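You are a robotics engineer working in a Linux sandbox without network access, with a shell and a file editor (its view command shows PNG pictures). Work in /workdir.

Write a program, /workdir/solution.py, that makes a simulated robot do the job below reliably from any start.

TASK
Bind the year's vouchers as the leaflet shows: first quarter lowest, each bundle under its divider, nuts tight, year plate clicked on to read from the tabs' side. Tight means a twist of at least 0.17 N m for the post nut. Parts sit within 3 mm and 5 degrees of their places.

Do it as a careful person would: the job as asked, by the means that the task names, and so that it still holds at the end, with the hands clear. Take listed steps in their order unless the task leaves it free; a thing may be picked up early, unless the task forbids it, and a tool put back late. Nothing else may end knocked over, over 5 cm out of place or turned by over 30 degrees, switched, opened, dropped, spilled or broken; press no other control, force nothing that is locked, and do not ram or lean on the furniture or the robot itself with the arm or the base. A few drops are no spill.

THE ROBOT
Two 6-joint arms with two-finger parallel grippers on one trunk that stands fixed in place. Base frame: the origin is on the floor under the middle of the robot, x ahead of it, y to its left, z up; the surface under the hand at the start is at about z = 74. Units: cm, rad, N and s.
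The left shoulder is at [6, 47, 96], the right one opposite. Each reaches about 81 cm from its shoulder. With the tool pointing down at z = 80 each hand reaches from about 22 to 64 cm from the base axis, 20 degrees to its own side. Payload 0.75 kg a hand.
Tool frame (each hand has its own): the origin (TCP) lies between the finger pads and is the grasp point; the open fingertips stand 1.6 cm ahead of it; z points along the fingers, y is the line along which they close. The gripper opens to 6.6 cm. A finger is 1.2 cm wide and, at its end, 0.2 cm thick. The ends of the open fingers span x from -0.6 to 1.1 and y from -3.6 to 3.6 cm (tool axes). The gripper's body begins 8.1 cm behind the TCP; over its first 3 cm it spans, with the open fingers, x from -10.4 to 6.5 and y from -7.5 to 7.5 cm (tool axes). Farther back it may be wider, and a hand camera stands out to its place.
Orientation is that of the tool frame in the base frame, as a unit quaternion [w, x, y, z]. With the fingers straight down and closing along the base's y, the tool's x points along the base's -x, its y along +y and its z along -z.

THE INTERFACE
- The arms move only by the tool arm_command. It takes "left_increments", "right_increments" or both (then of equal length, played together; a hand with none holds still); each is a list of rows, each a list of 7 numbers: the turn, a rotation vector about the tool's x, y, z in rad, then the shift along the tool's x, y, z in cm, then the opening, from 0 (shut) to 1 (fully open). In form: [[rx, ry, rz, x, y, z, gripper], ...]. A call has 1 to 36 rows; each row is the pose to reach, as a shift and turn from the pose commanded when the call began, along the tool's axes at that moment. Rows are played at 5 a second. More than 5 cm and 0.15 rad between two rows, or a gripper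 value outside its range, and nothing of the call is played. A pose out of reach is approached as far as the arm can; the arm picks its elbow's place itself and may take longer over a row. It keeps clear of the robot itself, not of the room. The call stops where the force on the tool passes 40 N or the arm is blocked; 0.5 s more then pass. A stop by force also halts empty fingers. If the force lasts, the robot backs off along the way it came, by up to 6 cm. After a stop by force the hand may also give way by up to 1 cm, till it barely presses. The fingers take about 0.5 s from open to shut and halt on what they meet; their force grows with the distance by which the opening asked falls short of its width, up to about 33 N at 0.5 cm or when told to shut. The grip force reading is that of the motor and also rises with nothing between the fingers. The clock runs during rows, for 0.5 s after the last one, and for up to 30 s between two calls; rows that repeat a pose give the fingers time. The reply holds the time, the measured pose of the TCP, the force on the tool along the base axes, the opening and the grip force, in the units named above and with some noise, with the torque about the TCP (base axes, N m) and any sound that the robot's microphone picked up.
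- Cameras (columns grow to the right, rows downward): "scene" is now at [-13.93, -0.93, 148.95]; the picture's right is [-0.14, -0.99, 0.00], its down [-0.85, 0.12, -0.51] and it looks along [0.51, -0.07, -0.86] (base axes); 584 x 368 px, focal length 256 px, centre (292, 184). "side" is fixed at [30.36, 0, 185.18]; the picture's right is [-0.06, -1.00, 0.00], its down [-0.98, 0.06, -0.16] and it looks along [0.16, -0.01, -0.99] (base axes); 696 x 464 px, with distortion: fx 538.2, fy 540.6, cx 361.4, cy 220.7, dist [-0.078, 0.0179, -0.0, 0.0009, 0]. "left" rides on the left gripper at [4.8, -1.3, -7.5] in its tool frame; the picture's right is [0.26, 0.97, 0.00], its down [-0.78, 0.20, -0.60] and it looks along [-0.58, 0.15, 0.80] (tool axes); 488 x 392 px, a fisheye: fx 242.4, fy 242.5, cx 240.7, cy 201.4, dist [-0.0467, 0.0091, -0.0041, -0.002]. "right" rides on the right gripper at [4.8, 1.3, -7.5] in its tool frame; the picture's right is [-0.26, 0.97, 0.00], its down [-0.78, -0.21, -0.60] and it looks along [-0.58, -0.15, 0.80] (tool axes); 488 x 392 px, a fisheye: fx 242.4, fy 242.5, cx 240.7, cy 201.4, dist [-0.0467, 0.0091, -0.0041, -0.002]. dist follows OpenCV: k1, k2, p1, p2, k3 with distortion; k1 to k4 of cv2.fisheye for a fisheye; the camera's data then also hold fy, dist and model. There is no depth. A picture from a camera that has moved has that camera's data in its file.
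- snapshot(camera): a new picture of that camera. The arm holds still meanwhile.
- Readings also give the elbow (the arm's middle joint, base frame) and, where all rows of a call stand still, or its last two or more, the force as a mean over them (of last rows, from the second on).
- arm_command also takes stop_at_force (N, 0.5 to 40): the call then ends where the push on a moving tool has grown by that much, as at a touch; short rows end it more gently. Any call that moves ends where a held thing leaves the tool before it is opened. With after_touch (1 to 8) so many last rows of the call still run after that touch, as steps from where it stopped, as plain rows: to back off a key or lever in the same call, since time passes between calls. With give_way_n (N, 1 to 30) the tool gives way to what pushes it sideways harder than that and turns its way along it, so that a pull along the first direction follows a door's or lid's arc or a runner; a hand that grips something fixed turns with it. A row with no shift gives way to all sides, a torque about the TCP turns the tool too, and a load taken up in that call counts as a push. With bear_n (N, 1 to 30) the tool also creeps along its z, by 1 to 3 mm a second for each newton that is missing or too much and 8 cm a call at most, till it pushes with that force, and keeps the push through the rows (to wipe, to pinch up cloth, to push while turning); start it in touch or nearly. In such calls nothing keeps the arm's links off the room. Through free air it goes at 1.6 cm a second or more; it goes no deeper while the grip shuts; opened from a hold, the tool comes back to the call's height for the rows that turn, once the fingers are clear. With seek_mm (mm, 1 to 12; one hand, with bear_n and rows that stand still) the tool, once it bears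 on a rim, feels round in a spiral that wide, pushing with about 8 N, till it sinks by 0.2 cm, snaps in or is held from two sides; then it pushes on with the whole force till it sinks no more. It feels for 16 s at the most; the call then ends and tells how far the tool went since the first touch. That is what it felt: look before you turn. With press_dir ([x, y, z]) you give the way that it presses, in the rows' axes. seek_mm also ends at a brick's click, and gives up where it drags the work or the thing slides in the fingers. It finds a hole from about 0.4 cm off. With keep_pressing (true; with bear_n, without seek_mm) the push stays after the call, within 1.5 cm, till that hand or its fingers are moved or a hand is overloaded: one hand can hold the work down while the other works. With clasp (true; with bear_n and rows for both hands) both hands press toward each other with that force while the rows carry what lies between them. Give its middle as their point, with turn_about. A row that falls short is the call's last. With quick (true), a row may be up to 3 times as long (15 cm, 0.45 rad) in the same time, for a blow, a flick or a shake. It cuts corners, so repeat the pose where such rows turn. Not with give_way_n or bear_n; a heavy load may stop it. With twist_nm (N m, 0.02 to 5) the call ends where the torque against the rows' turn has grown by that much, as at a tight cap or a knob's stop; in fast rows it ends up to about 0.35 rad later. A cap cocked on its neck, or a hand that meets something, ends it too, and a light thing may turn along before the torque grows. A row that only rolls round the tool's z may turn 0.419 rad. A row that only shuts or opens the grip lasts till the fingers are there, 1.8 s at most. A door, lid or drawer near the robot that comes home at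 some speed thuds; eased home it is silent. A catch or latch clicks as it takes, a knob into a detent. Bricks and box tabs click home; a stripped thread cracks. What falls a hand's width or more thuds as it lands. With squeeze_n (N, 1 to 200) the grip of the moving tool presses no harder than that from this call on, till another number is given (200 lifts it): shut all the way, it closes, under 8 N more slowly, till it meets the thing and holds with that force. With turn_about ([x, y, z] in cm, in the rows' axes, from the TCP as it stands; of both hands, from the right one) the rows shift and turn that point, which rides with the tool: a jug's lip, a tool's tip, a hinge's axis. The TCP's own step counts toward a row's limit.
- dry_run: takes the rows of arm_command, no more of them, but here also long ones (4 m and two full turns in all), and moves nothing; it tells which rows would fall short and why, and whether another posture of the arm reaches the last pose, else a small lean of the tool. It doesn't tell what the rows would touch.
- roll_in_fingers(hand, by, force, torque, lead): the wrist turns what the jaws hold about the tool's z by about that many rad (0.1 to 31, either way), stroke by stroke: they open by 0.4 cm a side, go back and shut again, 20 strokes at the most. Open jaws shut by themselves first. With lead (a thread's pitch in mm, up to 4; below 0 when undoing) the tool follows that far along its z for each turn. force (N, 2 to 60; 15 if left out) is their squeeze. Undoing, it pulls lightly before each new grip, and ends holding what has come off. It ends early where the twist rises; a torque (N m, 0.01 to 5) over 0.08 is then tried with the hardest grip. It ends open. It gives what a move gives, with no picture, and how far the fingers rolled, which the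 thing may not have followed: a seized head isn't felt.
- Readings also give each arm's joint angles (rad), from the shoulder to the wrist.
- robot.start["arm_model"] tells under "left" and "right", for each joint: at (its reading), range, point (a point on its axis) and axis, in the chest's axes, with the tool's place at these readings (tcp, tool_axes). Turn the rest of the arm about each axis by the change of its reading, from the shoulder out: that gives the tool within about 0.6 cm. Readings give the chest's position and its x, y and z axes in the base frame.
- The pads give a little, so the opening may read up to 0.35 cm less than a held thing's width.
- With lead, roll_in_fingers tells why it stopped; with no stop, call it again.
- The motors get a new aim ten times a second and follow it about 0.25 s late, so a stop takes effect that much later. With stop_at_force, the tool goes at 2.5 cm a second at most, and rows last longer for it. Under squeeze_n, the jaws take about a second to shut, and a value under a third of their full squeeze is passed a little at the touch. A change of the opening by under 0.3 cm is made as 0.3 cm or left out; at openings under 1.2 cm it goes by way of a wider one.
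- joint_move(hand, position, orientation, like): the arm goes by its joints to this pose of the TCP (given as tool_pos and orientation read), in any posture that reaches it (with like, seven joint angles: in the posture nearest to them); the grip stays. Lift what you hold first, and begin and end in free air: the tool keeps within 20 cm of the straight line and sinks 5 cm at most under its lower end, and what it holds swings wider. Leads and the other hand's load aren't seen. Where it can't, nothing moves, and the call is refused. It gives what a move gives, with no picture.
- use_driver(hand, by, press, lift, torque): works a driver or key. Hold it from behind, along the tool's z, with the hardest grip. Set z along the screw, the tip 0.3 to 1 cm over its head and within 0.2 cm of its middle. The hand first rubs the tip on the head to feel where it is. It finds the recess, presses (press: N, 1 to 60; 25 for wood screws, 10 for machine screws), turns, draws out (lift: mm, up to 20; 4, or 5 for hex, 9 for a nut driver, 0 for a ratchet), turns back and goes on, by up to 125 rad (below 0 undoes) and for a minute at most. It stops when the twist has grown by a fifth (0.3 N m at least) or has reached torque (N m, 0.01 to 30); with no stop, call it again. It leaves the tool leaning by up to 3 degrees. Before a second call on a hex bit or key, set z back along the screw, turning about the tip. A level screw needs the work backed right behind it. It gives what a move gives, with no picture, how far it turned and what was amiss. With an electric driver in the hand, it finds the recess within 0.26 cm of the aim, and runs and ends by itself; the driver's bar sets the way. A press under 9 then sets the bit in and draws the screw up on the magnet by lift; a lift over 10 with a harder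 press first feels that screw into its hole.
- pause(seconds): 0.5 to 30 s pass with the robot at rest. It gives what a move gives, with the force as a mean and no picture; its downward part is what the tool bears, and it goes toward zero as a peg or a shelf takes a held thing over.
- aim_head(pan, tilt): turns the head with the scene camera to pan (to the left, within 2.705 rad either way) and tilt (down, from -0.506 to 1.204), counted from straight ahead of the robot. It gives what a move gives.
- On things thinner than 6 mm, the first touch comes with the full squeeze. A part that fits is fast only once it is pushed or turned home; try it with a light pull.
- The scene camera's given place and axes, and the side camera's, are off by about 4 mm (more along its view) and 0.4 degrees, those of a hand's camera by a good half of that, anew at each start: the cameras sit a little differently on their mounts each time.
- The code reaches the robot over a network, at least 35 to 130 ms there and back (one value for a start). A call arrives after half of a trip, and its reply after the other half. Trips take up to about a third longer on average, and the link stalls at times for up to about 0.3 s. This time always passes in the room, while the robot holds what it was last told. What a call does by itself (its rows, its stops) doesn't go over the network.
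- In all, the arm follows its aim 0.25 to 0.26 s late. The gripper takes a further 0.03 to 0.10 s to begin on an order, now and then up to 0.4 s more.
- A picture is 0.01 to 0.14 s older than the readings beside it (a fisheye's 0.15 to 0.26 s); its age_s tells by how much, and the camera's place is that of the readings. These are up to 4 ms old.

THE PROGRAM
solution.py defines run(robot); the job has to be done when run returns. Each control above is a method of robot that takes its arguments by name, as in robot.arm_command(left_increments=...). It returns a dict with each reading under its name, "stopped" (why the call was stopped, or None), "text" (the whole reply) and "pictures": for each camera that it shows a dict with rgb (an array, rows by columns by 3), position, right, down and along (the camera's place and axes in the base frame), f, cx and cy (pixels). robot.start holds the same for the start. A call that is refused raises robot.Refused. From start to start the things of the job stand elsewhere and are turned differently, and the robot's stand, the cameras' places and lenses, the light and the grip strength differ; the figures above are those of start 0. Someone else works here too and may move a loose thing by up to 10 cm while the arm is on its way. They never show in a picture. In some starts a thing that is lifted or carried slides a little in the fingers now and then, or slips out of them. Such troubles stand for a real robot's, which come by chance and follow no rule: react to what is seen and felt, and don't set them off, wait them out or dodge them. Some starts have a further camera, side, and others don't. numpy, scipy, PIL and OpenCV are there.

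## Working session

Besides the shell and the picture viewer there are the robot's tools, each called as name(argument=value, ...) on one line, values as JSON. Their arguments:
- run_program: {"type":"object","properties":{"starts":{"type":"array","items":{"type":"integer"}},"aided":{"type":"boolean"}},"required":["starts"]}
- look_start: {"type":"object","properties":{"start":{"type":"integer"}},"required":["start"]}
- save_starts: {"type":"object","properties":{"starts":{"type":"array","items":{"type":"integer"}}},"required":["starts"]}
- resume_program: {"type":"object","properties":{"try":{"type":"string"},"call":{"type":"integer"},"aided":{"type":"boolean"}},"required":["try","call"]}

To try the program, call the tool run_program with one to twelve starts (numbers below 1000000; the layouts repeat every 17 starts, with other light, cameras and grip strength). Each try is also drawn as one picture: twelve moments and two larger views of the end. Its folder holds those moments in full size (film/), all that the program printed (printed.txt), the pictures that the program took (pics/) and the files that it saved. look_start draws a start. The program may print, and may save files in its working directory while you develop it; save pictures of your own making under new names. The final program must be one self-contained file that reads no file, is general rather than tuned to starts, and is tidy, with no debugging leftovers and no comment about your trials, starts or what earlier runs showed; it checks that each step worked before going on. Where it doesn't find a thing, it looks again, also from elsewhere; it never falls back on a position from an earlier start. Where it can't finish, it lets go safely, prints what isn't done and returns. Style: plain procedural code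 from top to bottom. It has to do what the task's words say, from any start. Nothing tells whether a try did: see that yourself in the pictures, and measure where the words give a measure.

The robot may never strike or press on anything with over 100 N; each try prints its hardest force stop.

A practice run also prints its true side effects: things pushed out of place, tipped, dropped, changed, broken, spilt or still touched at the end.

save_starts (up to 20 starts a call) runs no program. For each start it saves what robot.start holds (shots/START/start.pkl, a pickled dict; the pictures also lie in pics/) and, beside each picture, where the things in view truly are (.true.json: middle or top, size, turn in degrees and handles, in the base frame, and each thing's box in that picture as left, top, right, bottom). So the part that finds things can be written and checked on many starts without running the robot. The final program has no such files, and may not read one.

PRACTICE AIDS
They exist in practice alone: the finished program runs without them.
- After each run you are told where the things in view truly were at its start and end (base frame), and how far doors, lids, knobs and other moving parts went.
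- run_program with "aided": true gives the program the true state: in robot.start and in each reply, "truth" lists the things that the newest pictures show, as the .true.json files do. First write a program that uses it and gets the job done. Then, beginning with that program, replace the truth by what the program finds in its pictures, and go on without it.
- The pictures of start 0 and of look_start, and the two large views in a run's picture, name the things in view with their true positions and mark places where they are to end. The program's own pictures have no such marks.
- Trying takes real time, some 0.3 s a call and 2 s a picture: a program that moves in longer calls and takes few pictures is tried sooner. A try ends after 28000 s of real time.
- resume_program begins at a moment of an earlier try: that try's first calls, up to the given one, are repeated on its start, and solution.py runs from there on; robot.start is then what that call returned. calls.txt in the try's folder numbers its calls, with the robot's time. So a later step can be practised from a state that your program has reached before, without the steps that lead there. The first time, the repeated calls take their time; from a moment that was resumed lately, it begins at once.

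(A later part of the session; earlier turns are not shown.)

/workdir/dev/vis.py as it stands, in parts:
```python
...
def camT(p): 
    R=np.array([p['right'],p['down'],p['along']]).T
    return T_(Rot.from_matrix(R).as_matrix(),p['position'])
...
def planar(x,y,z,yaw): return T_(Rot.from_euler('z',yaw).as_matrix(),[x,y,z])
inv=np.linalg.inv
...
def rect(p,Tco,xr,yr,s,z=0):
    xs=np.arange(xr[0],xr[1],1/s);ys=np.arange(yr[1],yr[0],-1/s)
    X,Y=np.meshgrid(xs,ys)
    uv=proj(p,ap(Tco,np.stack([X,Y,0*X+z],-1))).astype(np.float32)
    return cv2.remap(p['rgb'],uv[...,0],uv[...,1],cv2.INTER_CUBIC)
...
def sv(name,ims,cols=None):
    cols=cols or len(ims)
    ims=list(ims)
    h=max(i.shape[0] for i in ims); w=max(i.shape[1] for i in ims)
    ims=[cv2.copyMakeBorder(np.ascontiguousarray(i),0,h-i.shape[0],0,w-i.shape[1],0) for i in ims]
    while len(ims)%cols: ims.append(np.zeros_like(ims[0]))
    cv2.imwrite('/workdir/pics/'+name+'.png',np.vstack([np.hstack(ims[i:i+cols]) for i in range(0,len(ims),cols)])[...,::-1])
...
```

```bash
cd /workdir; cat > dev/x_base.py <<'E'
import numpy as np, cv2, pickle, time
from scipy.spatial.transform import Rotation as Rot
np.set_printoptions(precision=2,suppress=True,linewidth=200)
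L1,OFF,L2,L3=30.59,0.1957,30.0,19.97
def rx(a): c,s=np.cos(a),np.sin(a); return np.array([[1,0,0],[0,c,-s],[0,s,c]])
def ry(a): c,s=np.cos(a),np.sin(a); return np.array([[c,0,s],[0,1,0],[-s,0,c]])
def rz(a): c,s=np.cos(a),np.sin(a); return np.array([[c,-s,0],[s,c,0],[0,0,1]])
SH={'left':np.array([6,47,96.]),'right':np.array([6,-47,96.])}
def fk(h,q):
    Rw=rz(q[0])
    p=SH[h]+Rw@(ry(q[1]+OFF)@[0,0,L1]+ry(q[1]+q[2])@[0,0,L2])
    R=Rw@ry(q[1]+q[2])@rz(q[3])@ry(q[4])@rz(q[5])
    return p+R[:,2]*L3,R
def ik(h,p,R):
    w=p-R[:,2]*L3-SH[h]
    q0=np.arctan2(w[1],w[0]); r=np.hypot(w[0],w[1]); d=np.linalg.norm(w)
    b=np.arccos(np.clip((d*d-L1*L1-L2*L2)/(2*L1*L2),-1,1))
    q1=np.arctan2(r,w[2])-np.arctan2(L2*np.sin(b),L1+L2*np.cos(b))-OFF
    q2=b+OFF
    M=(rz(q0)@ry(q1+q2)).T@R
    return np.array([q0,q1,q2,np.arctan2(M[1,2],M[0,2]),np.arccos(M[2,2]),np.arctan2(M[2,1],-M[2,0])])
def okq(q): return q[2]>OFF+0.28 and q[2]<2.7 and abs(q[3])<1.5 and 0.35<q[4]<1.8 and abs(q[5])<2.95
def pose(r,h):
    q=r[h+'_orientation']
    return np.array(r[h+'_tool_pos'],float),Rot.from_quat([q[1],q[2],q[3],q[0]]).as_matrix()
def down(yaw=0,pitch=0,roll=0):
    return rz(np.radians(yaw))@rx(np.radians(roll))@ry(-np.radians(pitch))@np.diag([-1.,1,-1])
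S={}; LOG=[]
def init(robot):
    S['robot']=robot; S['r']=robot.start
    for h in ('left','right'):
        S[h]=list(pose(robot.start,h))+[1.0]
def save(): pickle.dump(LOG,open('log.pkl','wb'))
def snap(c,tag='',**k):
    r=S['robot'].snapshot(camera=c)
    LOG.append(dict(kind='pic',cam=c,tag=tag,pic=r['pictures'][c],r=S['r'],truth=r.get('truth'),**k))
def move(h,p,R=None,g=None,hold=3,tag='',quiet=True,**kw):
    p0,R0,g0=S[h]
    p=np.array(p,float); R=R0 if R is None else R; g=g0 if g is None else g
    qa,qb=ik(h,p0,R0),ik(h,p,R)
    n=1
    while True:
        P=[fk(h,qa+(qb-qa)*i/n) for i in range(n+1)]
        if all(np.linalg.norm(a[0]-b[0])<4 and Rot.from_matrix(a[1].T@b[1]).magnitude()<.14 for a,b in zip(P,P[1:])): break
        n+=1
    P=P[1:]+[P[-1]]*hold
    while P:
        p0,R0,_=S[h]
        rows=[[*Rot.from_matrix(R0.T@b).as_rotvec(),*(R0.T@(a-p0)),g] for a,b in P[:20]]
        r=S['robot'].arm_command(**{h+'_increments':[[float(v) for v in x] for x in rows]},**kw)
        S[h]=[*P[:20][-1],g]; S['r']=r; P=P[20:]
        if r['stopped']: break
    pm,Rm=pose(r,h)
    LOG.append(dict(kind='move',h=h,p=p,R=R,g=g,r=r,tag=tag))
    if r['stopped']: S[h]=[pm,Rm,g]
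    if not quiet or r['stopped'] or np.linalg.norm(pm-p)>2: print(h,'t',r['time'],'cmd',p,'err',pm-p,np.degrees(Rot.from_matrix(Rm@R.T).as_rotvec()),'F',r[h+'_force'],'gap',r[h+'_finger_gap'],r['stopped'])
    return r
E
cat dev/x_base.py > solution.py; cat >> solution.py <<'E'
def run(robot):
    init(robot)
    rng=np.random.default_rng(1)
    T={(t['name'],tuple(t['centre'])):t for t in robot.start['truth']}
    for h,s in (('left',1),('right',-1)): move(h,[30,47*s,100],down())
    snap('scene','scene')
    for t in LOG[-1]['truth']: T[(t['name'],tuple(t['centre']))]=t
    for h,s in (('left',1),('right',-1)):
        for p,yaw,pit in (([38,35*s,96],0,0),([52,35*s,92],0,10),([50,15*s,92],-25*s,20),([32,8*s,96],-25*s,0),([32,20*s,96],-90*s,0)):
            move(h,p,down(yaw,pit)); snap(h,'survey')
        for t in T.values():
            if 'rest' in t['name']: continue
            c=np.array([*t['centre'][:2],t['foot_top_z'][1]])
            want=4 if t['size'][0]>12 else 2
            if 'back' in t['name']: want=6
            for k in range(300):
                R=down(rng.uniform(-180,180),rng.uniform(-10,35)*(rng.random()<.6),rng.uniform(-8,8))
                d=rng.uniform(6,10) if t['size'][0]>10 else rng.uniform(3,6)
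                if 'back' in t['name']: d=rng.uniform(3.5,5)
                p=c-R[:,2]*d
                b=[u for u in T.values() if 'back' in u['name']][0]['centre']
                if 'back' not in t['name'] and np.hypot(*(p-b)[:2])<17 and p[2]<84.5: continue
                if p[0]>66 or (p[0]>58 and R[0,0]>-.5): continue
                if okq(ik(h,p,R)) and okq(ik(h,np.r_[p[:2],87],R)):
                    move(h,np.r_[S[h][0][:2],max(87,S[h][0][2])],hold=0)
                    move(h,np.r_[p[:2],87],R,hold=0)
                    move(h,p,R); snap(h,'obj',thing=t); want-=1
                    if not want: break
        move(h,np.r_[S[h][0][:2],87],hold=0)
        move(h,[30,47*s,100],down())
        for g in (0.75,0.5,0.25,0,1):
            move(h,[30,47*s,100],down(),g,hold=5); snap(h,'grip')
    save()
E
```

```text
(no output)
```

run_program(starts=[0,18,36,54,72,90], aided=true)

```text
start 0: the program ran to its end; ended at 360 s after 308 calls; force stops 0; side effects: none; picture: runs/006_start0/film.png
truly, at the start (base frame, cm): binder back middle [48.3, -9.2, 78.1], turned -88.0 degrees; red voucher bundle middle [42.3, -38.3, 74.5], turned 47.0 degrees; first quarter divider middle [42.8, 15.8, 75.3], turned 177.0 degrees; yellow voucher bundle middle [61.9, -5.7, 74.7], turned 169.0 degrees; second quarter divider middle [64.9, 11.1, 75.3], turned -178.0 degrees; green voucher bundle middle [62.1, -24.5, 74.5], turned 75.0 degrees; third quarter divider middle [42.2, 5.7, 75.3], turned 177.0 degrees; blue voucher bundle middle [34.0, -10.1, 74.6], turned -42.0 degrees; fourth quarter divider middle [43.4, 26.0, 75.3], turned 177.0 degrees; binder cover middle [64.7, 20.5, 75.6], turned -178.0 degrees; clamp bar middle [64.5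, 27.7, 75.4], turned -178.0 degrees; post nut middle [60.9, -45.7, 74.6], turned -90.0 degrees; post nut middle [48.8, -23.9, 74.6], turned -176.0 degrees; year plate middle [66.5, -48.6, 74.4], turned 35.0 degrees; long card rest middle [42.7, 15.3, 74.6], turned -93.0 degrees; short card rest middle [64.8, 17.5, 74.6], turned -88.0 degrees
truly, at the end (base frame, cm): binder back middle [48.3, -9.2, 78.1], turned -88.0 degrees; red voucher bundle middle [42.3, -38.3, 74.5], turned 47.0 degrees; first quarter divider middle [42.8, 15.8, 75.3], turned 177.0 degrees; yellow voucher bundle middle [61.9, -5.7, 74.7], turned 169.0 degrees; second quarter divider middle [64.9, 11.1, 75.3], turned -178.0 degrees; green voucher bundle middle [62.1, -24.5, 74.5], turned 75.0 degrees; third quarter divider middle [42.2, 5.7, 75.3], turned 177.0 degrees; blue voucher bundle middle [34.0, -10.1, 74.6], turned -42.0 degrees; fourth quarter divider middle [43.4, 26.0, 75.3], turned 177.0 degrees; binder cover middle [64.7, 20.5, 75.6], turned -178.0 degrees; clamp bar middle [64.5, 27.7, 75.4], turned -178.0 degrees; post nut middle [60.9, -45.7, 74.6], turned -90.0 degrees; post nut middle [48.8, -23.9, 74.6], turned -176.0 degrees; year plate middle [66.5, -48.6, 74.4], turned 35.0 degrees; long card rest middle [42.7, 15.3, 74.6], turned -93.0 degrees
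left t 41.0 cmd [46.5  -7.28 87.  ] err [-0.14  0.29 -2.2 ] [1.48 1.23 0.08] F [0.8, -0.3, -2.7] gap 6.59 None
left t 71.5 cmd [61.47 11.1  87.  ] err [-0.37  0.3  -2.14] [0.88 1.53 0.15] F [1.2, -0.8, -2.8] gap 6.59 None
right t 253.7 cmd [38.61 12.96 87.  ] err [-0.26 -0.35 -2.32] [-2.14  0.71  0.09] F [-0.3, 1.7, -1.9] gap 6.59 None
right t 261.4 cmd [41.31 11.65 87.  ] err [-0.09 -0.33 -2.35] [-1.93  1.01 -0.14] F [0.5, 1.0, -2.3] gap 6.59 None
right t 265.3 cmd [39.09 12.94 87.  ] err [-0.05 -0.38 -2.21] [-1.86  0.58  0.23] F [0.0, 1.7, -1.8] gap 6.59 None
right t 275.9 cmd [ 61.01 -24.74  87.  ] err [-0.51 -0.   -1.96] [-0.28  2.06 -0.03] F [0.8, 1.0, -3.7] gap 6.59 None
right t 295.2 cmd [39.4   5.68 87.  ] err [-0.1  -0.24 -2.11] [-1.69  0.63  0.05] F [0.5, 0.8, -2.4] gap 6.59 None
right t 341.3 cmd [ 65.35 -49.02  87.  ] err [-0.44  0.24 -2.04] [ 0.88  1.99 -0.06] F [1.2, -0.2, -2.9] gap 6.59 None
right t 346.6 cmd [ 65.86 -48.17  87.  ] err [-0.43  0.1  -2.41] [ 0.43  2.44 -0.17] F [0.9, 0.4, -3.1] gap 6.59 None

start 18: the program ran to its end; ended at 339 s after 255 calls; force stops 0; side effects: none; picture: runs/006_start18/film.png
truly, at the start (base frame, cm): binder back middle [37.2, 4.8, 78.1], turned -146.0 degrees; red voucher bundle middle [35.2, -26.0, 74.5], turned 87.0 degrees; first quarter divider middle [38.6, 32.6, 75.3], turned -157.0 degrees; yellow voucher bundle middle [48.0, -10.0, 74.7], turned -3.0 degrees; second quarter divider middle [65.0, 25.6, 75.3], turned 180.0 degrees; green voucher bundle middle [77.1, -34.5, 74.5], turned 114.0 degrees; third quarter divider middle [42.5, 23.1, 75.3], turned -157.0 degrees; blue voucher bundle middle [63.2, -10.0, 74.6], turned 52.0 degrees; fourth quarter divider middle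 [34.7, 42.0, 75.3], turned -157.0 degrees; binder cover middle [65.0, 35.0, 75.6], turned 180.0 degrees; clamp bar middle [65.0, 42.2, 75.4], turned 180.0 degrees; post nut middle [60.1, -24.2, 74.6], turned -31.0 degrees; post nut middle [30.9, -6.1, 74.6], turned -160.0 degrees; year plate middle [60.1, 8.0, 74.4], turned 133.0 degrees; long card rest middle [38.8, 32.0, 74.6], turned -67.0 degrees; short card rest middle [65.0, 32.0, 74.6], turned -90.0 degrees
truly, at the end (base frame, cm): binder back middle [37.2, 4.8, 78.1], turned -146.0 degrees; red voucher bundle middle [35.2, -26.0, 74.5], turned 87.0 degrees; first quarter divider middle [38.6, 32.6, 75.3], turned -157.0 degrees; yellow voucher bundle middle [48.0, -10.0, 74.7], turned -3.0 degrees; second quarter divider middle [65.0, 25.6, 75.3], turned 180.0 degrees; green voucher bundle middle [77.1, -34.5, 74.5], turned 114.0 degrees; third quarter divider middle [42.5, 23.1, 75.3], turned -157.0 degrees; blue voucher bundle middle [63.2, -10.0, 74.6], turned 52.0 degrees; fourth quarter divider middle [34.7, 42.0, 75.3], turned -157.0 degrees; binder cover middle [65.0, 35.0, 75.6], turned 180.0 degrees; clamp bar middle [65.0, 42.2, 75.4], turned 180.0 degrees; post nut middle [60.1, -24.2, 74.6], turned -31.0 degrees; post nut middle [30.9, -6.1, 74.6], turned -160.0 degrees; year plate middle [60.1, 8.0, 74.4], turned 133.0 degrees; long card rest middle [38.8, 32.0, 74.6], turned -67.0 degrees
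left t 159.4 cmd [64.09 36.59 87.  ] err [-0.37  0.01 -2.04] [-0.    1.75  0.24] F [1.7, 0.2, -2.5] gap 6.59 None
left t 174.4 cmd [58.78  9.23 87.  ] err [-0.42  0.37 -2.14] [ 1.13  1.25 -0.14] F [1.2, -1.2, -2.6] gap 6.59 None
left t 178.6 cmd [58.61  8.88 87.  ] err [-0.17  0.54 -2.25] [1.37 1.32 0.49] F [1.3, -1.6, -2.3] gap 6.59 None
right t 308.8 cmd [ 59.55 -10.74  87.  ] err [-0.39 -0.06 -2.  ] [-0.96  1.78  0.05] F [1.0, 0.9, -2.2] gap 6.59 None
right t 312.1 cmd [ 59.09 -10.96  87.  ] err [-0.35 -0.19 -2.14] [-0.9   1.89 -0.01] F [1.2, 0.7, -2.8] gap 6.59 None
right t 316.1 cmd [59.92 -9.59 87.  ] err [-0.2  -0.11 -2.28] [-0.86  1.68 -0.12] F [0.2, 0.8, -2.5] gap 6.59 None
right t 325.1 cmd [ 59.43 -24.23  87.  ] err [-0.4   0.09 -1.96] [-0.1   1.65 -0.22] F [0.6, 0.6, -2.4] gap 6.59 None

start 36: the program ran to its end; ended at 378 s after 276 calls; force stops 0; side effects: none; picture: runs/006_start36/film.png
truly, at the start (base frame, cm): binder back middle [43.3, 7.8, 78.1], turned 46.0 degrees; red voucher bundle middle [40.1, -32.7, 74.5], turned -159.0 degrees; first quarter divider middle [42.5, 36.2, 75.3], turned 178.0 degrees; yellow voucher bundle middle [44.1, -8.9, 74.7], turned -24.0 degrees; second quarter divider middle [65.0, 24.5, 75.3], turned 179.0 degrees; green voucher bundle middle [60.8, -3.3, 74.5], turned 17.0 degrees; third quarter divider middle [42.2, 26.0, 75.3], turned 178.0 degrees; blue voucher bundle middle [63.4, 8.1, 74.6], turned 169.0 degrees; fourth quarter divider middle [42.8, 46.4, 75.3], turned 178.0 degrees; binder cover middle [65.2, 33.9, 75.6], turned 179.0 degrees; clamp bar middle [65.3, 41.1, 75.4], turned 179.0 degrees; post nut middle [68.3, -21.7, 74.6], turned -167.0 degrees; post nut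 middle [45.3, -20.8, 74.6], turned 55.0 degrees; year plate middle [60.8, -35.7, 74.4], turned -126.0 degrees; long card rest middle [42.5, 35.6, 74.6], turned -92.0 degrees; short card rest middle [65.1, 30.9, 74.6], turned -91.0 degrees
truly, at the end (base frame, cm): binder back middle [43.3, 7.8, 78.1], turned 46.0 degrees; red voucher bundle middle [40.1, -32.7, 74.5], turned -159.0 degrees; first quarter divider middle [42.5, 36.2, 75.3], turned 178.0 degrees; yellow voucher bundle middle [44.1, -8.9, 74.7], turned -24.0 degrees; second quarter divider middle [65.0, 24.5, 75.3], turned 179.0 degrees; green voucher bundle middle [60.8, -3.3, 74.5], turned 17.0 degrees; third quarter divider middle [42.2, 26.0, 75.3], turned 178.0 degrees; blue voucher bundle middle [63.4, 8.1, 74.6], turned 169.0 degrees; fourth quarter divider middle [42.8, 46.4, 75.3], turned 178.0 degrees; binder cover middle [65.2, 33.9, 75.6], turned 179.0 degrees; clamp bar middle [65.3, 41.1, 75.4], turned 179.0 degrees; post nut middle [68.3, -21.7, 74.6], turned -167.0 degrees; post nut middle [45.3, -20.8, 74.6], turned 55.0 degrees; year plate middle [60.8, -35.7, 74.4], turned -126.0 degrees; long card rest middle [42.5, 35.6, 74.6], turned -92.0 degrees
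left t 139.5 cmd [60.52 11.63 87.  ] err [-0.3   0.01 -2.21] [0.85 1.99 0.24] F [1.9, -0.2, -2.0] gap 6.59 None
left t 148.3 cmd [60.46  9.38 87.  ] err [-0.3   0.09 -2.08] [0.96 1.62 0.05] F [1.7, -1.3, -2.1] gap 6.59 None
left t 200.9 cmd [63.08 37.47 87.  ] err [-0.37 -0.28 -1.95] [-0.62  2.14 -0.07] F [0.8, -0.1, -3.3] gap 6.59 None
right t 312.7 cmd [57.66 -7.1  87.  ] err [-0.32 -0.11 -2.27] [-0.68  1.64  0.17] F [1.1, -0.1, -3.1] gap 6.59 None
right t 320.9 cmd [57.63 -4.97 87.  ] err [-0.42 -0.14 -2.15] [-1.09  1.58 -0.35] F [1.7, 1.3, -2.7] gap 6.59 None
right t 329.3 cmd [ 65.82 -21.86  87.  ] err [-0.46 -0.13 -2.1 ] [-0.13  1.86 -0.28] F [1.7, 0.6, -2.8] gap 6.59 None
right t 358.2 cmd [ 60.86 -35.64  87.  ] err [-0.44  0.2  -1.96] [0.62 2.02 0.16] F [1.3, 0.3, -2.3] gap 6.59 None

start 54: the program ran to its end; ended at 388 s after 302 calls; force stops 0; side effects: none; picture: runs/006_start54/film.png
truly, at the start (base frame, cm): binder back middle [42.2, -11.9, 78.1], turned -94.0 degrees; red voucher bundle middle [36.2, -27.4, 74.5], turned 6.0 degrees; first quarter divider middle [45.7, 14.6, 75.3], turned 179.0 degrees; yellow voucher bundle middle [61.0, -31.3, 74.7], turned 177.0 degrees; second quarter divider middle [66.6, 11.1, 75.3], turned -170.0 degrees; green voucher bundle middle [54.7, -65.8, 74.5], turned -115.0 degrees; third quarter divider middle [45.5, 4.4, 75.3], turned 179.0 degrees; blue voucher bundle middle [42.6, -48.0, 74.6], turned 147.0 degrees; fourth quarter divider middle [46.0, 24.8, 75.3], turned 179.0 degrees; binder cover middle [64.9, 20.4, 75.6], turned -170.0 degrees; clamp bar middle [63.7, 27.5, 75.4], turned -170.0 degrees; post nut middle [59.4, -15.7, 74.6], turned 36.0 degrees; post nut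 middle [66.9, -14.1, 74.6], turned -14.0 degrees; year plate middle [66.0, -21.9, 74.4], turned -179.0 degrees; long card rest middle [45.7, 14.0, 74.6], turned -91.0 degrees; short card rest middle [65.4, 17.4, 74.6], turned -80.0 degrees
truly, at the end (base frame, cm): binder back middle [42.2, -11.9, 78.1], turned -94.0 degrees; red voucher bundle middle [36.2, -27.4, 74.5], turned 6.0 degrees; first quarter divider middle [45.7, 14.6, 75.3], turned 179.0 degrees; yellow voucher bundle middle [61.0, -31.3, 74.7], turned 177.0 degrees; second quarter divider middle [66.6, 11.1, 75.3], turned -170.0 degrees; green voucher bundle middle [54.7, -65.8, 74.5], turned -115.0 degrees; third quarter divider middle [45.5, 4.4, 75.3], turned 179.0 degrees; blue voucher bundle middle [42.6, -48.0, 74.6], turned 147.0 degrees; fourth quarter divider middle [46.0, 24.8, 75.3], turned 179.0 degrees; binder cover middle [64.9, 20.4, 75.6], turned -170.0 degrees; clamp bar middle [63.7, 27.5, 75.4], turned -170.0 degrees; post nut middle [59.4, -15.7, 74.6], turned 36.0 degrees; post nut middle [66.9, -14.1, 74.6], turned -14.0 degrees; year plate middle [66.0, -21.9, 74.4], turned -179.0 degrees; long card rest middle [45.7, 14.0, 74.6], turned -91.0 degrees
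left t 42.9 cmd [ 40.8 -10.6  87. ] err [-0.26  0.28 -2.16] [ 1.99  0.83 -0.05] F [0.5, -1.1, -3.4] gap 6.6 None
left t 77.0 cmd [63.64 13.42 87.  ] err [-0.49  0.01 -2.26] [ 0.43  1.92 -0.39] F [1.3, -1.0, -3.1] gap 6.6 None
left t 80.6 cmd [63.27 12.42 87.  ] err [-0.41 -0.02 -2.28] [0.72 1.82 0.13] F [1.0, -0.8, -2.3] gap 6.6 None
left t 84.3 cmd [62.21 11.68 87.  ] err [-0.4   0.28 -2.19] [0.87 1.69 0.25] F [-0.1, -0.3, -2.6] gap 6.6 None
left t 88.2 cmd [63.27 11.21 87.  ] err [-0.18  0.11 -2.28] [0.82 1.88 0.15] F [1.3, -1.5, -2.6] gap 6.6 None
left t 153.4 cmd [61.51 22.11 87.  ] err [-0.48  0.03 -2.  ] [0.18 1.82 0.04] F [0.8, -1.2, -2.4] gap 6.6 None
left t 157.7 cmd [61.85 20.46 87.  ] err [-0.47  0.08 -2.  ] [0.32 1.7  0.07] F [0.4, -0.1, -3.5] gap 6.6 None
right t 264.7 cmd [43.81 10.95 87.  ] err [-0.19 -0.43 -2.67] [-2.11  1.16 -0.02] F [1.8, 2.0, -1.9] gap 6.6 None
right t 266.2 cmd [44.45  9.86 87.  ] err [-0.18 -0.2  -2.19] [-1.81  0.88 -0.02] F [3.7, 4.6, -2.9] gap 6.6 None
right t 268.7 cmd [44.45  9.86 87.  ] err [-0.32 -0.27 -2.65] [-1.99  1.29  0.09] F [0.5, 1.6, -2.2] gap 6.6 None
right t 272.0 cmd [44.67 10.04 87.  ] err [-0.3  -0.52 -2.68] [-2.01  1.38  0.25] F [1.7, 1.7, -3.9] gap 6.6 None
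right t 275.6 cmd [44.46 11.14 87.  ] err [ 0.01 -0.23 -2.64] [-2.    1.4   0.21] F [0.9, 1.2, -2.2] gap 6.6 None
right t 290.3 cmd [ 60.13 -30.44  87.  ] err [-0.47  0.12 -1.95] [-0.45  2.05  0.01] F [0.8, 0.0, -3.0] gap 6.6 None
right t 308.2 cmd [ 55.9  -66.02  87.  ] err [-0.32  0.42 -2.01] [ 1.71  1.96 -0.13] F [1.2, -0.9, -2.7] gap 6.6 None
right t 311.7 cmd [ 54.21 -66.07  87.  ] err [-0.41  0.7  -2.11] [1.45 1.82 0.15] F [-0.1, -0.5, -3.0] gap 6.6 None
right t 354.2 cmd [ 58.7  -16.23  87.  ] err [-0.44 -0.18 -2.22] [-0.87  1.89  0.16] F [2.1, 0.2, -2.1] gap 6.6 None
right t 359.2 cmd [ 64.88 -14.88  87.  ] err [-0.14 -0.25 -1.99] [-0.59  2.04 -0.33] F [10.4, 5.7, -1.8] gap 6.6 None
right t 362.2 cmd [ 64.88 -14.88  87.  ] err [-0.21 -0.35 -2.38] [-0.98  1.97 -0.21] F [1.0, 0.8, -2.7] gap 6.6 None
right t 365.5 cmd [ 64.69 -14.62  87.  ] err [-0.3  -0.23 -2.46] [-1.2   1.69 -0.13] F [0.8, 0.7, -2.8] gap 6.6 None

start 72: the program ran to its end; ended at 336 s after 255 calls; force stops 0; side effects: none; picture: runs/006_start72/film.png
truly, at the start (base frame, cm): binder back middle [47.3, 11.1, 78.1], turned 4.0 degrees; red voucher bundle middle [37.3, -32.3, 74.5], turned -127.0 degrees; first quarter divider middle [41.1, 35.1, 75.3], turned -177.0 degrees; yellow voucher bundle middle [42.1, -4.9, 74.7], turned -1.0 degrees; second quarter divider middle [66.9, 27.7, 75.3], turned 170.0 degrees; green voucher bundle middle [66.4, 9.9, 74.5], turned 88.0 degrees; third quarter divider middle [41.6, 24.9, 75.3], turned -177.0 degrees; blue voucher bundle middle [45.7, -16.9, 74.6], turned 4.0 degrees; fourth quarter divider middle [40.6, 45.3, 75.3], turned -177.0 degrees; binder cover middle [68.5, 37.0, 75.6], turned 170.0 degrees; clamp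 bar middle [69.8, 44.1, 75.4], turned 170.0 degrees; post nut middle [60.2, 0.4, 74.6], turned 12.0 degrees; post nut middle [68.0, -28.7, 74.6], turned 20.0 degrees; year plate middle [53.5, -42.2, 74.4], turned 106.0 degrees; long card rest middle [41.1, 34.5, 74.6], turned -87.0 degrees; short card rest middle [68.0, 34.0, 74.6], turned -100.0 degrees
truly, at the end (base frame, cm): binder back middle [47.3, 11.1, 78.1], turned 4.0 degrees; red voucher bundle middle [37.3, -32.3, 74.5], turned -127.0 degrees; first quarter divider middle [41.1, 35.1, 75.3], turned -177.0 degrees; yellow voucher bundle middle [42.1, -4.9, 74.7], turned -1.0 degrees; second quarter divider middle [66.9, 27.7, 75.3], turned 170.0 degrees; green voucher bundle middle [66.4, 9.9, 74.5], turned 88.0 degrees; third quarter divider middle [41.6, 24.9, 75.3], turned -177.0 degrees; blue voucher bundle middle [45.7, -16.9, 74.6], turned 4.0 degrees; fourth quarter divider middle [40.6, 45.3, 75.3], turned -177.0 degrees; binder cover middle [68.5, 37.0, 75.6], turned 170.0 degrees; clamp bar middle [69.8, 44.1, 75.4], turned 170.0 degrees; post nut middle [60.2, 0.4, 74.6], turned 12.0 degrees; post nut middle [68.0, -28.7, 74.6], turned 20.0 degrees; year plate middle [53.5, -42.2, 74.4], turned 106.0 degrees; long card rest middle [41.1, 34.5, 74.6], turned -87.0 degrees
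left t 149.5 cmd [ 41.59 -13.43  87.  ] err [ 0.07  0.26 -2.15] [1.74 0.65 0.23] F [-0.3, 0.3, -3.1] gap 6.59 None
left t 151.9 cmd [ 44.24 -11.49  87.  ] err [ 0.08  0.29 -2.09] [1.7  0.78 0.25] F [2.9, -4.5, -2.9] gap 6.59 None
left t 154.3 cmd [ 44.24 -11.49  87.  ] err [-0.01  0.28 -2.03] [ 1.75  0.83 -0.18] F [-0.3, 1.1, -1.8] gap 6.59 None
left t 204.9 cmd [64.63 34.41 87.  ] err [-0.51  0.06 -2.05] [0.16 1.81 0.22] F [1.8, -0.2, -3.5] gap 6.59 None
left t 209.0 cmd [65.   42.97 87.  ] err [-0.61 -0.16 -1.96] [-0.37  2.03 -0.04] F [-0.1, 0.2, -2.6] gap 6.59 None
left t 213.1 cmd [65.94 43.93 87.  ] err [-0.44 -0.32 -2.02] [-0.33  1.87 -0.12] F [0.0, 0.3, -3.3] gap 6.59 None
right t 313.1 cmd [ 65.43 -29.16  87.  ] err [-0.54  0.13 -2.02] [0.16 1.87 0.03] F [-0.1, 0.0, -2.9] gap 6.59 None

start 90: the program ran to its end; ended at 351 s after 271 calls; force stops 0; side effects: none; picture: runs/006_start90/film.png
truly, at the start (base frame, cm): binder back middle [44.0, -2.8, 78.1], turned 162.0 degrees; red voucher bundle middle [44.5, -41.1, 74.5], turned 171.0 degrees; first quarter divider middle [41.5, 23.6, 75.3], turned 170.0 degrees; yellow voucher bundle middle [47.1, -21.8, 74.7], turned -20.0 degrees; second quarter divider middle [64.5, 15.0, 75.3], turned -177.0 degrees; green voucher bundle middle [64.9, -42.2, 74.5], turned -140.0 degrees; third quarter divider middle [39.7, 13.6, 75.3], turned 170.0 degrees; blue voucher bundle middle [62.1, -9.6, 74.6], turned 110.0 degrees; fourth quarter divider middle [43.3, 33.6, 75.3], turned 170.0 degrees; binder cover middle [64.0, 24.5, 75.6], turned -177.0 degrees; clamp bar middle [63.6, 31.7, 75.4], turned -177.0 degrees; post nut middle [59.3, -21.0, 74.6], turned 61.0 degrees; post nut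 middle [68.8, -22.1, 74.6], turned 107.0 degrees; year plate middle [76.4, -33.5, 74.4], turned -21.0 degrees; long card rest middle [41.4, 23.1, 74.6], turned -100.0 degrees; short card rest middle [64.1, 21.5, 74.6], turned -87.0 degrees
truly, at the end (base frame, cm): binder back middle [44.0, -2.8, 78.1], turned 162.0 degrees; red voucher bundle middle [44.5, -41.1, 74.5], turned 171.0 degrees; first quarter divider middle [41.5, 23.6, 75.3], turned 170.0 degrees; yellow voucher bundle middle [47.1, -21.8, 74.7], turned -20.0 degrees; second quarter divider middle [64.5, 15.0, 75.3], turned -177.0 degrees; green voucher bundle middle [64.9, -42.2, 74.5], turned -140.0 degrees; third quarter divider middle [39.7, 13.6, 75.3], turned 170.0 degrees; blue voucher bundle middle [62.1, -9.6, 74.6], turned 110.0 degrees; fourth quarter divider middle [43.3, 33.6, 75.3], turned 170.0 degrees; binder cover middle [64.0, 24.5, 75.6], turned -177.0 degrees; clamp bar middle [63.6, 31.7, 75.4], turned -177.0 degrees; post nut middle [59.3, -21.0, 74.6], turned 61.0 degrees; post nut middle [68.8, -22.1, 74.6], turned 107.0 degrees; year plate middle [76.4, -33.5, 74.4], turned -21.0 degrees; long card rest middle [41.4, 23.1, 74.6], turned -100.0 degrees
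left t 85.8 cmd [59.77 15.92 87.  ] err [-0.42  0.32 -2.16] [0.69 1.85 0.24] F [0.6, 0.1, -2.8] gap 6.6 None
left t 89.8 cmd [62.49 15.3  87.  ] err [-0.41  0.   -2.25] [0.84 2.09 0.09] F [-0.1, -0.8, -2.9] gap 6.6 None
left t 93.6 cmd [62.54 17.22 87.  ] err [-0.41  0.07 -2.05] [0.31 2.05 0.05] F [-0.5, -1.0, -2.7] gap 6.6 None
left t 167.0 cmd [60.96 25.19 87.  ] err [-0.51 -0.03 -2.  ] [ 0.28  2.19 -0.16] F [0.6, 0.3, -2.9] gap 6.6 None
left t 176.2 cmd [62.31 30.63 87.  ] err [-0.47 -0.02 -2.19] [0.19 1.97 0.17] F [0.4, -0.4, -1.9] gap 6.6 None
right t 300.2 cmd [ 64.78 -41.91  87.  ] err [-0.36  0.16 -1.99] [ 0.21  2.13 -0.31] F [-1.1, 0.1, -2.3] gap 6.6 None
right t 313.4 cmd [ 59.85 -10.31  87.  ] err [-0.39 -0.16 -2.25] [-1.05  1.58  0.02] F [0.3, 0.9, -3.3] gap 6.6 None
right t 317.3 cmd [ 59.18 -12.    87.  ] err [-0.45 -0.22 -2.09] [-0.94  1.69  0.08] F [-0.5, -0.1, -2.5] gap 6.6 None
right t 320.1 cmd [ 58.33 -12.75  87.  ] err [-0.5  -0.1  -1.97] [-0.7   1.71  0.23] F [-0.1, 0.5, -2.4] gap 6.6 None
right t 323.1 cmd [ 58.68 -12.83  87.  ] err [-0.49 -0.14 -2.18] [-0.74  1.9   0.39] F [-0.4, 0.3, -2.5] gap 6.6 None
right t 336.9 cmd [ 65.75 -21.84  87.  ] err [-0.41 -0.22 -2.11] [-0.58  1.98 -0.11] F [-0.1, -0.1, -2.9] gap 6.6 None
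```

```bash
ls /workdir/runs; df -h /workdir | tail -1
```

```text
002_start1
003_start0
004_start0
005_start0
005_start17
006_start0
006_start18
006_start36
006_start54
006_start72
006_start90
/dev/vda        252G  2.0G   80G   3% /
```

```bash
cd /workdir/dev
cat > data.py <<'E'
import pickle
from vis import *
from kin import pose
RUNS=[0,18,36,54,72,90]
def pics(s,run='006'): return [l for l in pickle.load(open(f'/workdir/runs/{run}_start{s}/log.pkl','rb')) if l['kind']=='pic']
def tpose(t,z=None): return planar(*t['centre'][:2],t['foot_top_z'][1] if z is None else z,np.radians(t['yaw']))
E
cat > a5.py <<'E'
from data import *
import sys
names=['first','second','third','fourth','cover','clamp','back','nut','plate']
ims=[]
for s in (18,54,90):
    L=pics(s)
    for n in names:
        c=[l for l in L if l['tag']=='obj' and n in l['thing']['name']]
        l=c[-1];p=l['pic'];t=l['thing']
        O=tpose(t,74.5 if n=='back' else None)
        if n in('nut','plate'): im=rect(p,inv(camT(p))@O,(-3,3),(-2.5,2.5),36)
        else: im=rect(p,inv(camT(p))@O,(-8.5,8.5),(-4.5,4.5),20)
        ims.append(im)
sv('a',[np.hstack(ims[k*9+i:k*9+j]) for k in range(3) for i,j in((0,4),(4,9))],1)
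E
python3 a5.py
```

```text
Traceback (most recent call last):
  File "/workdir/dev/a5.py", line 9, in <module>
    l=c[-1];p=l['pic'];t=l['thing']
      ~^^^^
IndexError: list index out of range
```

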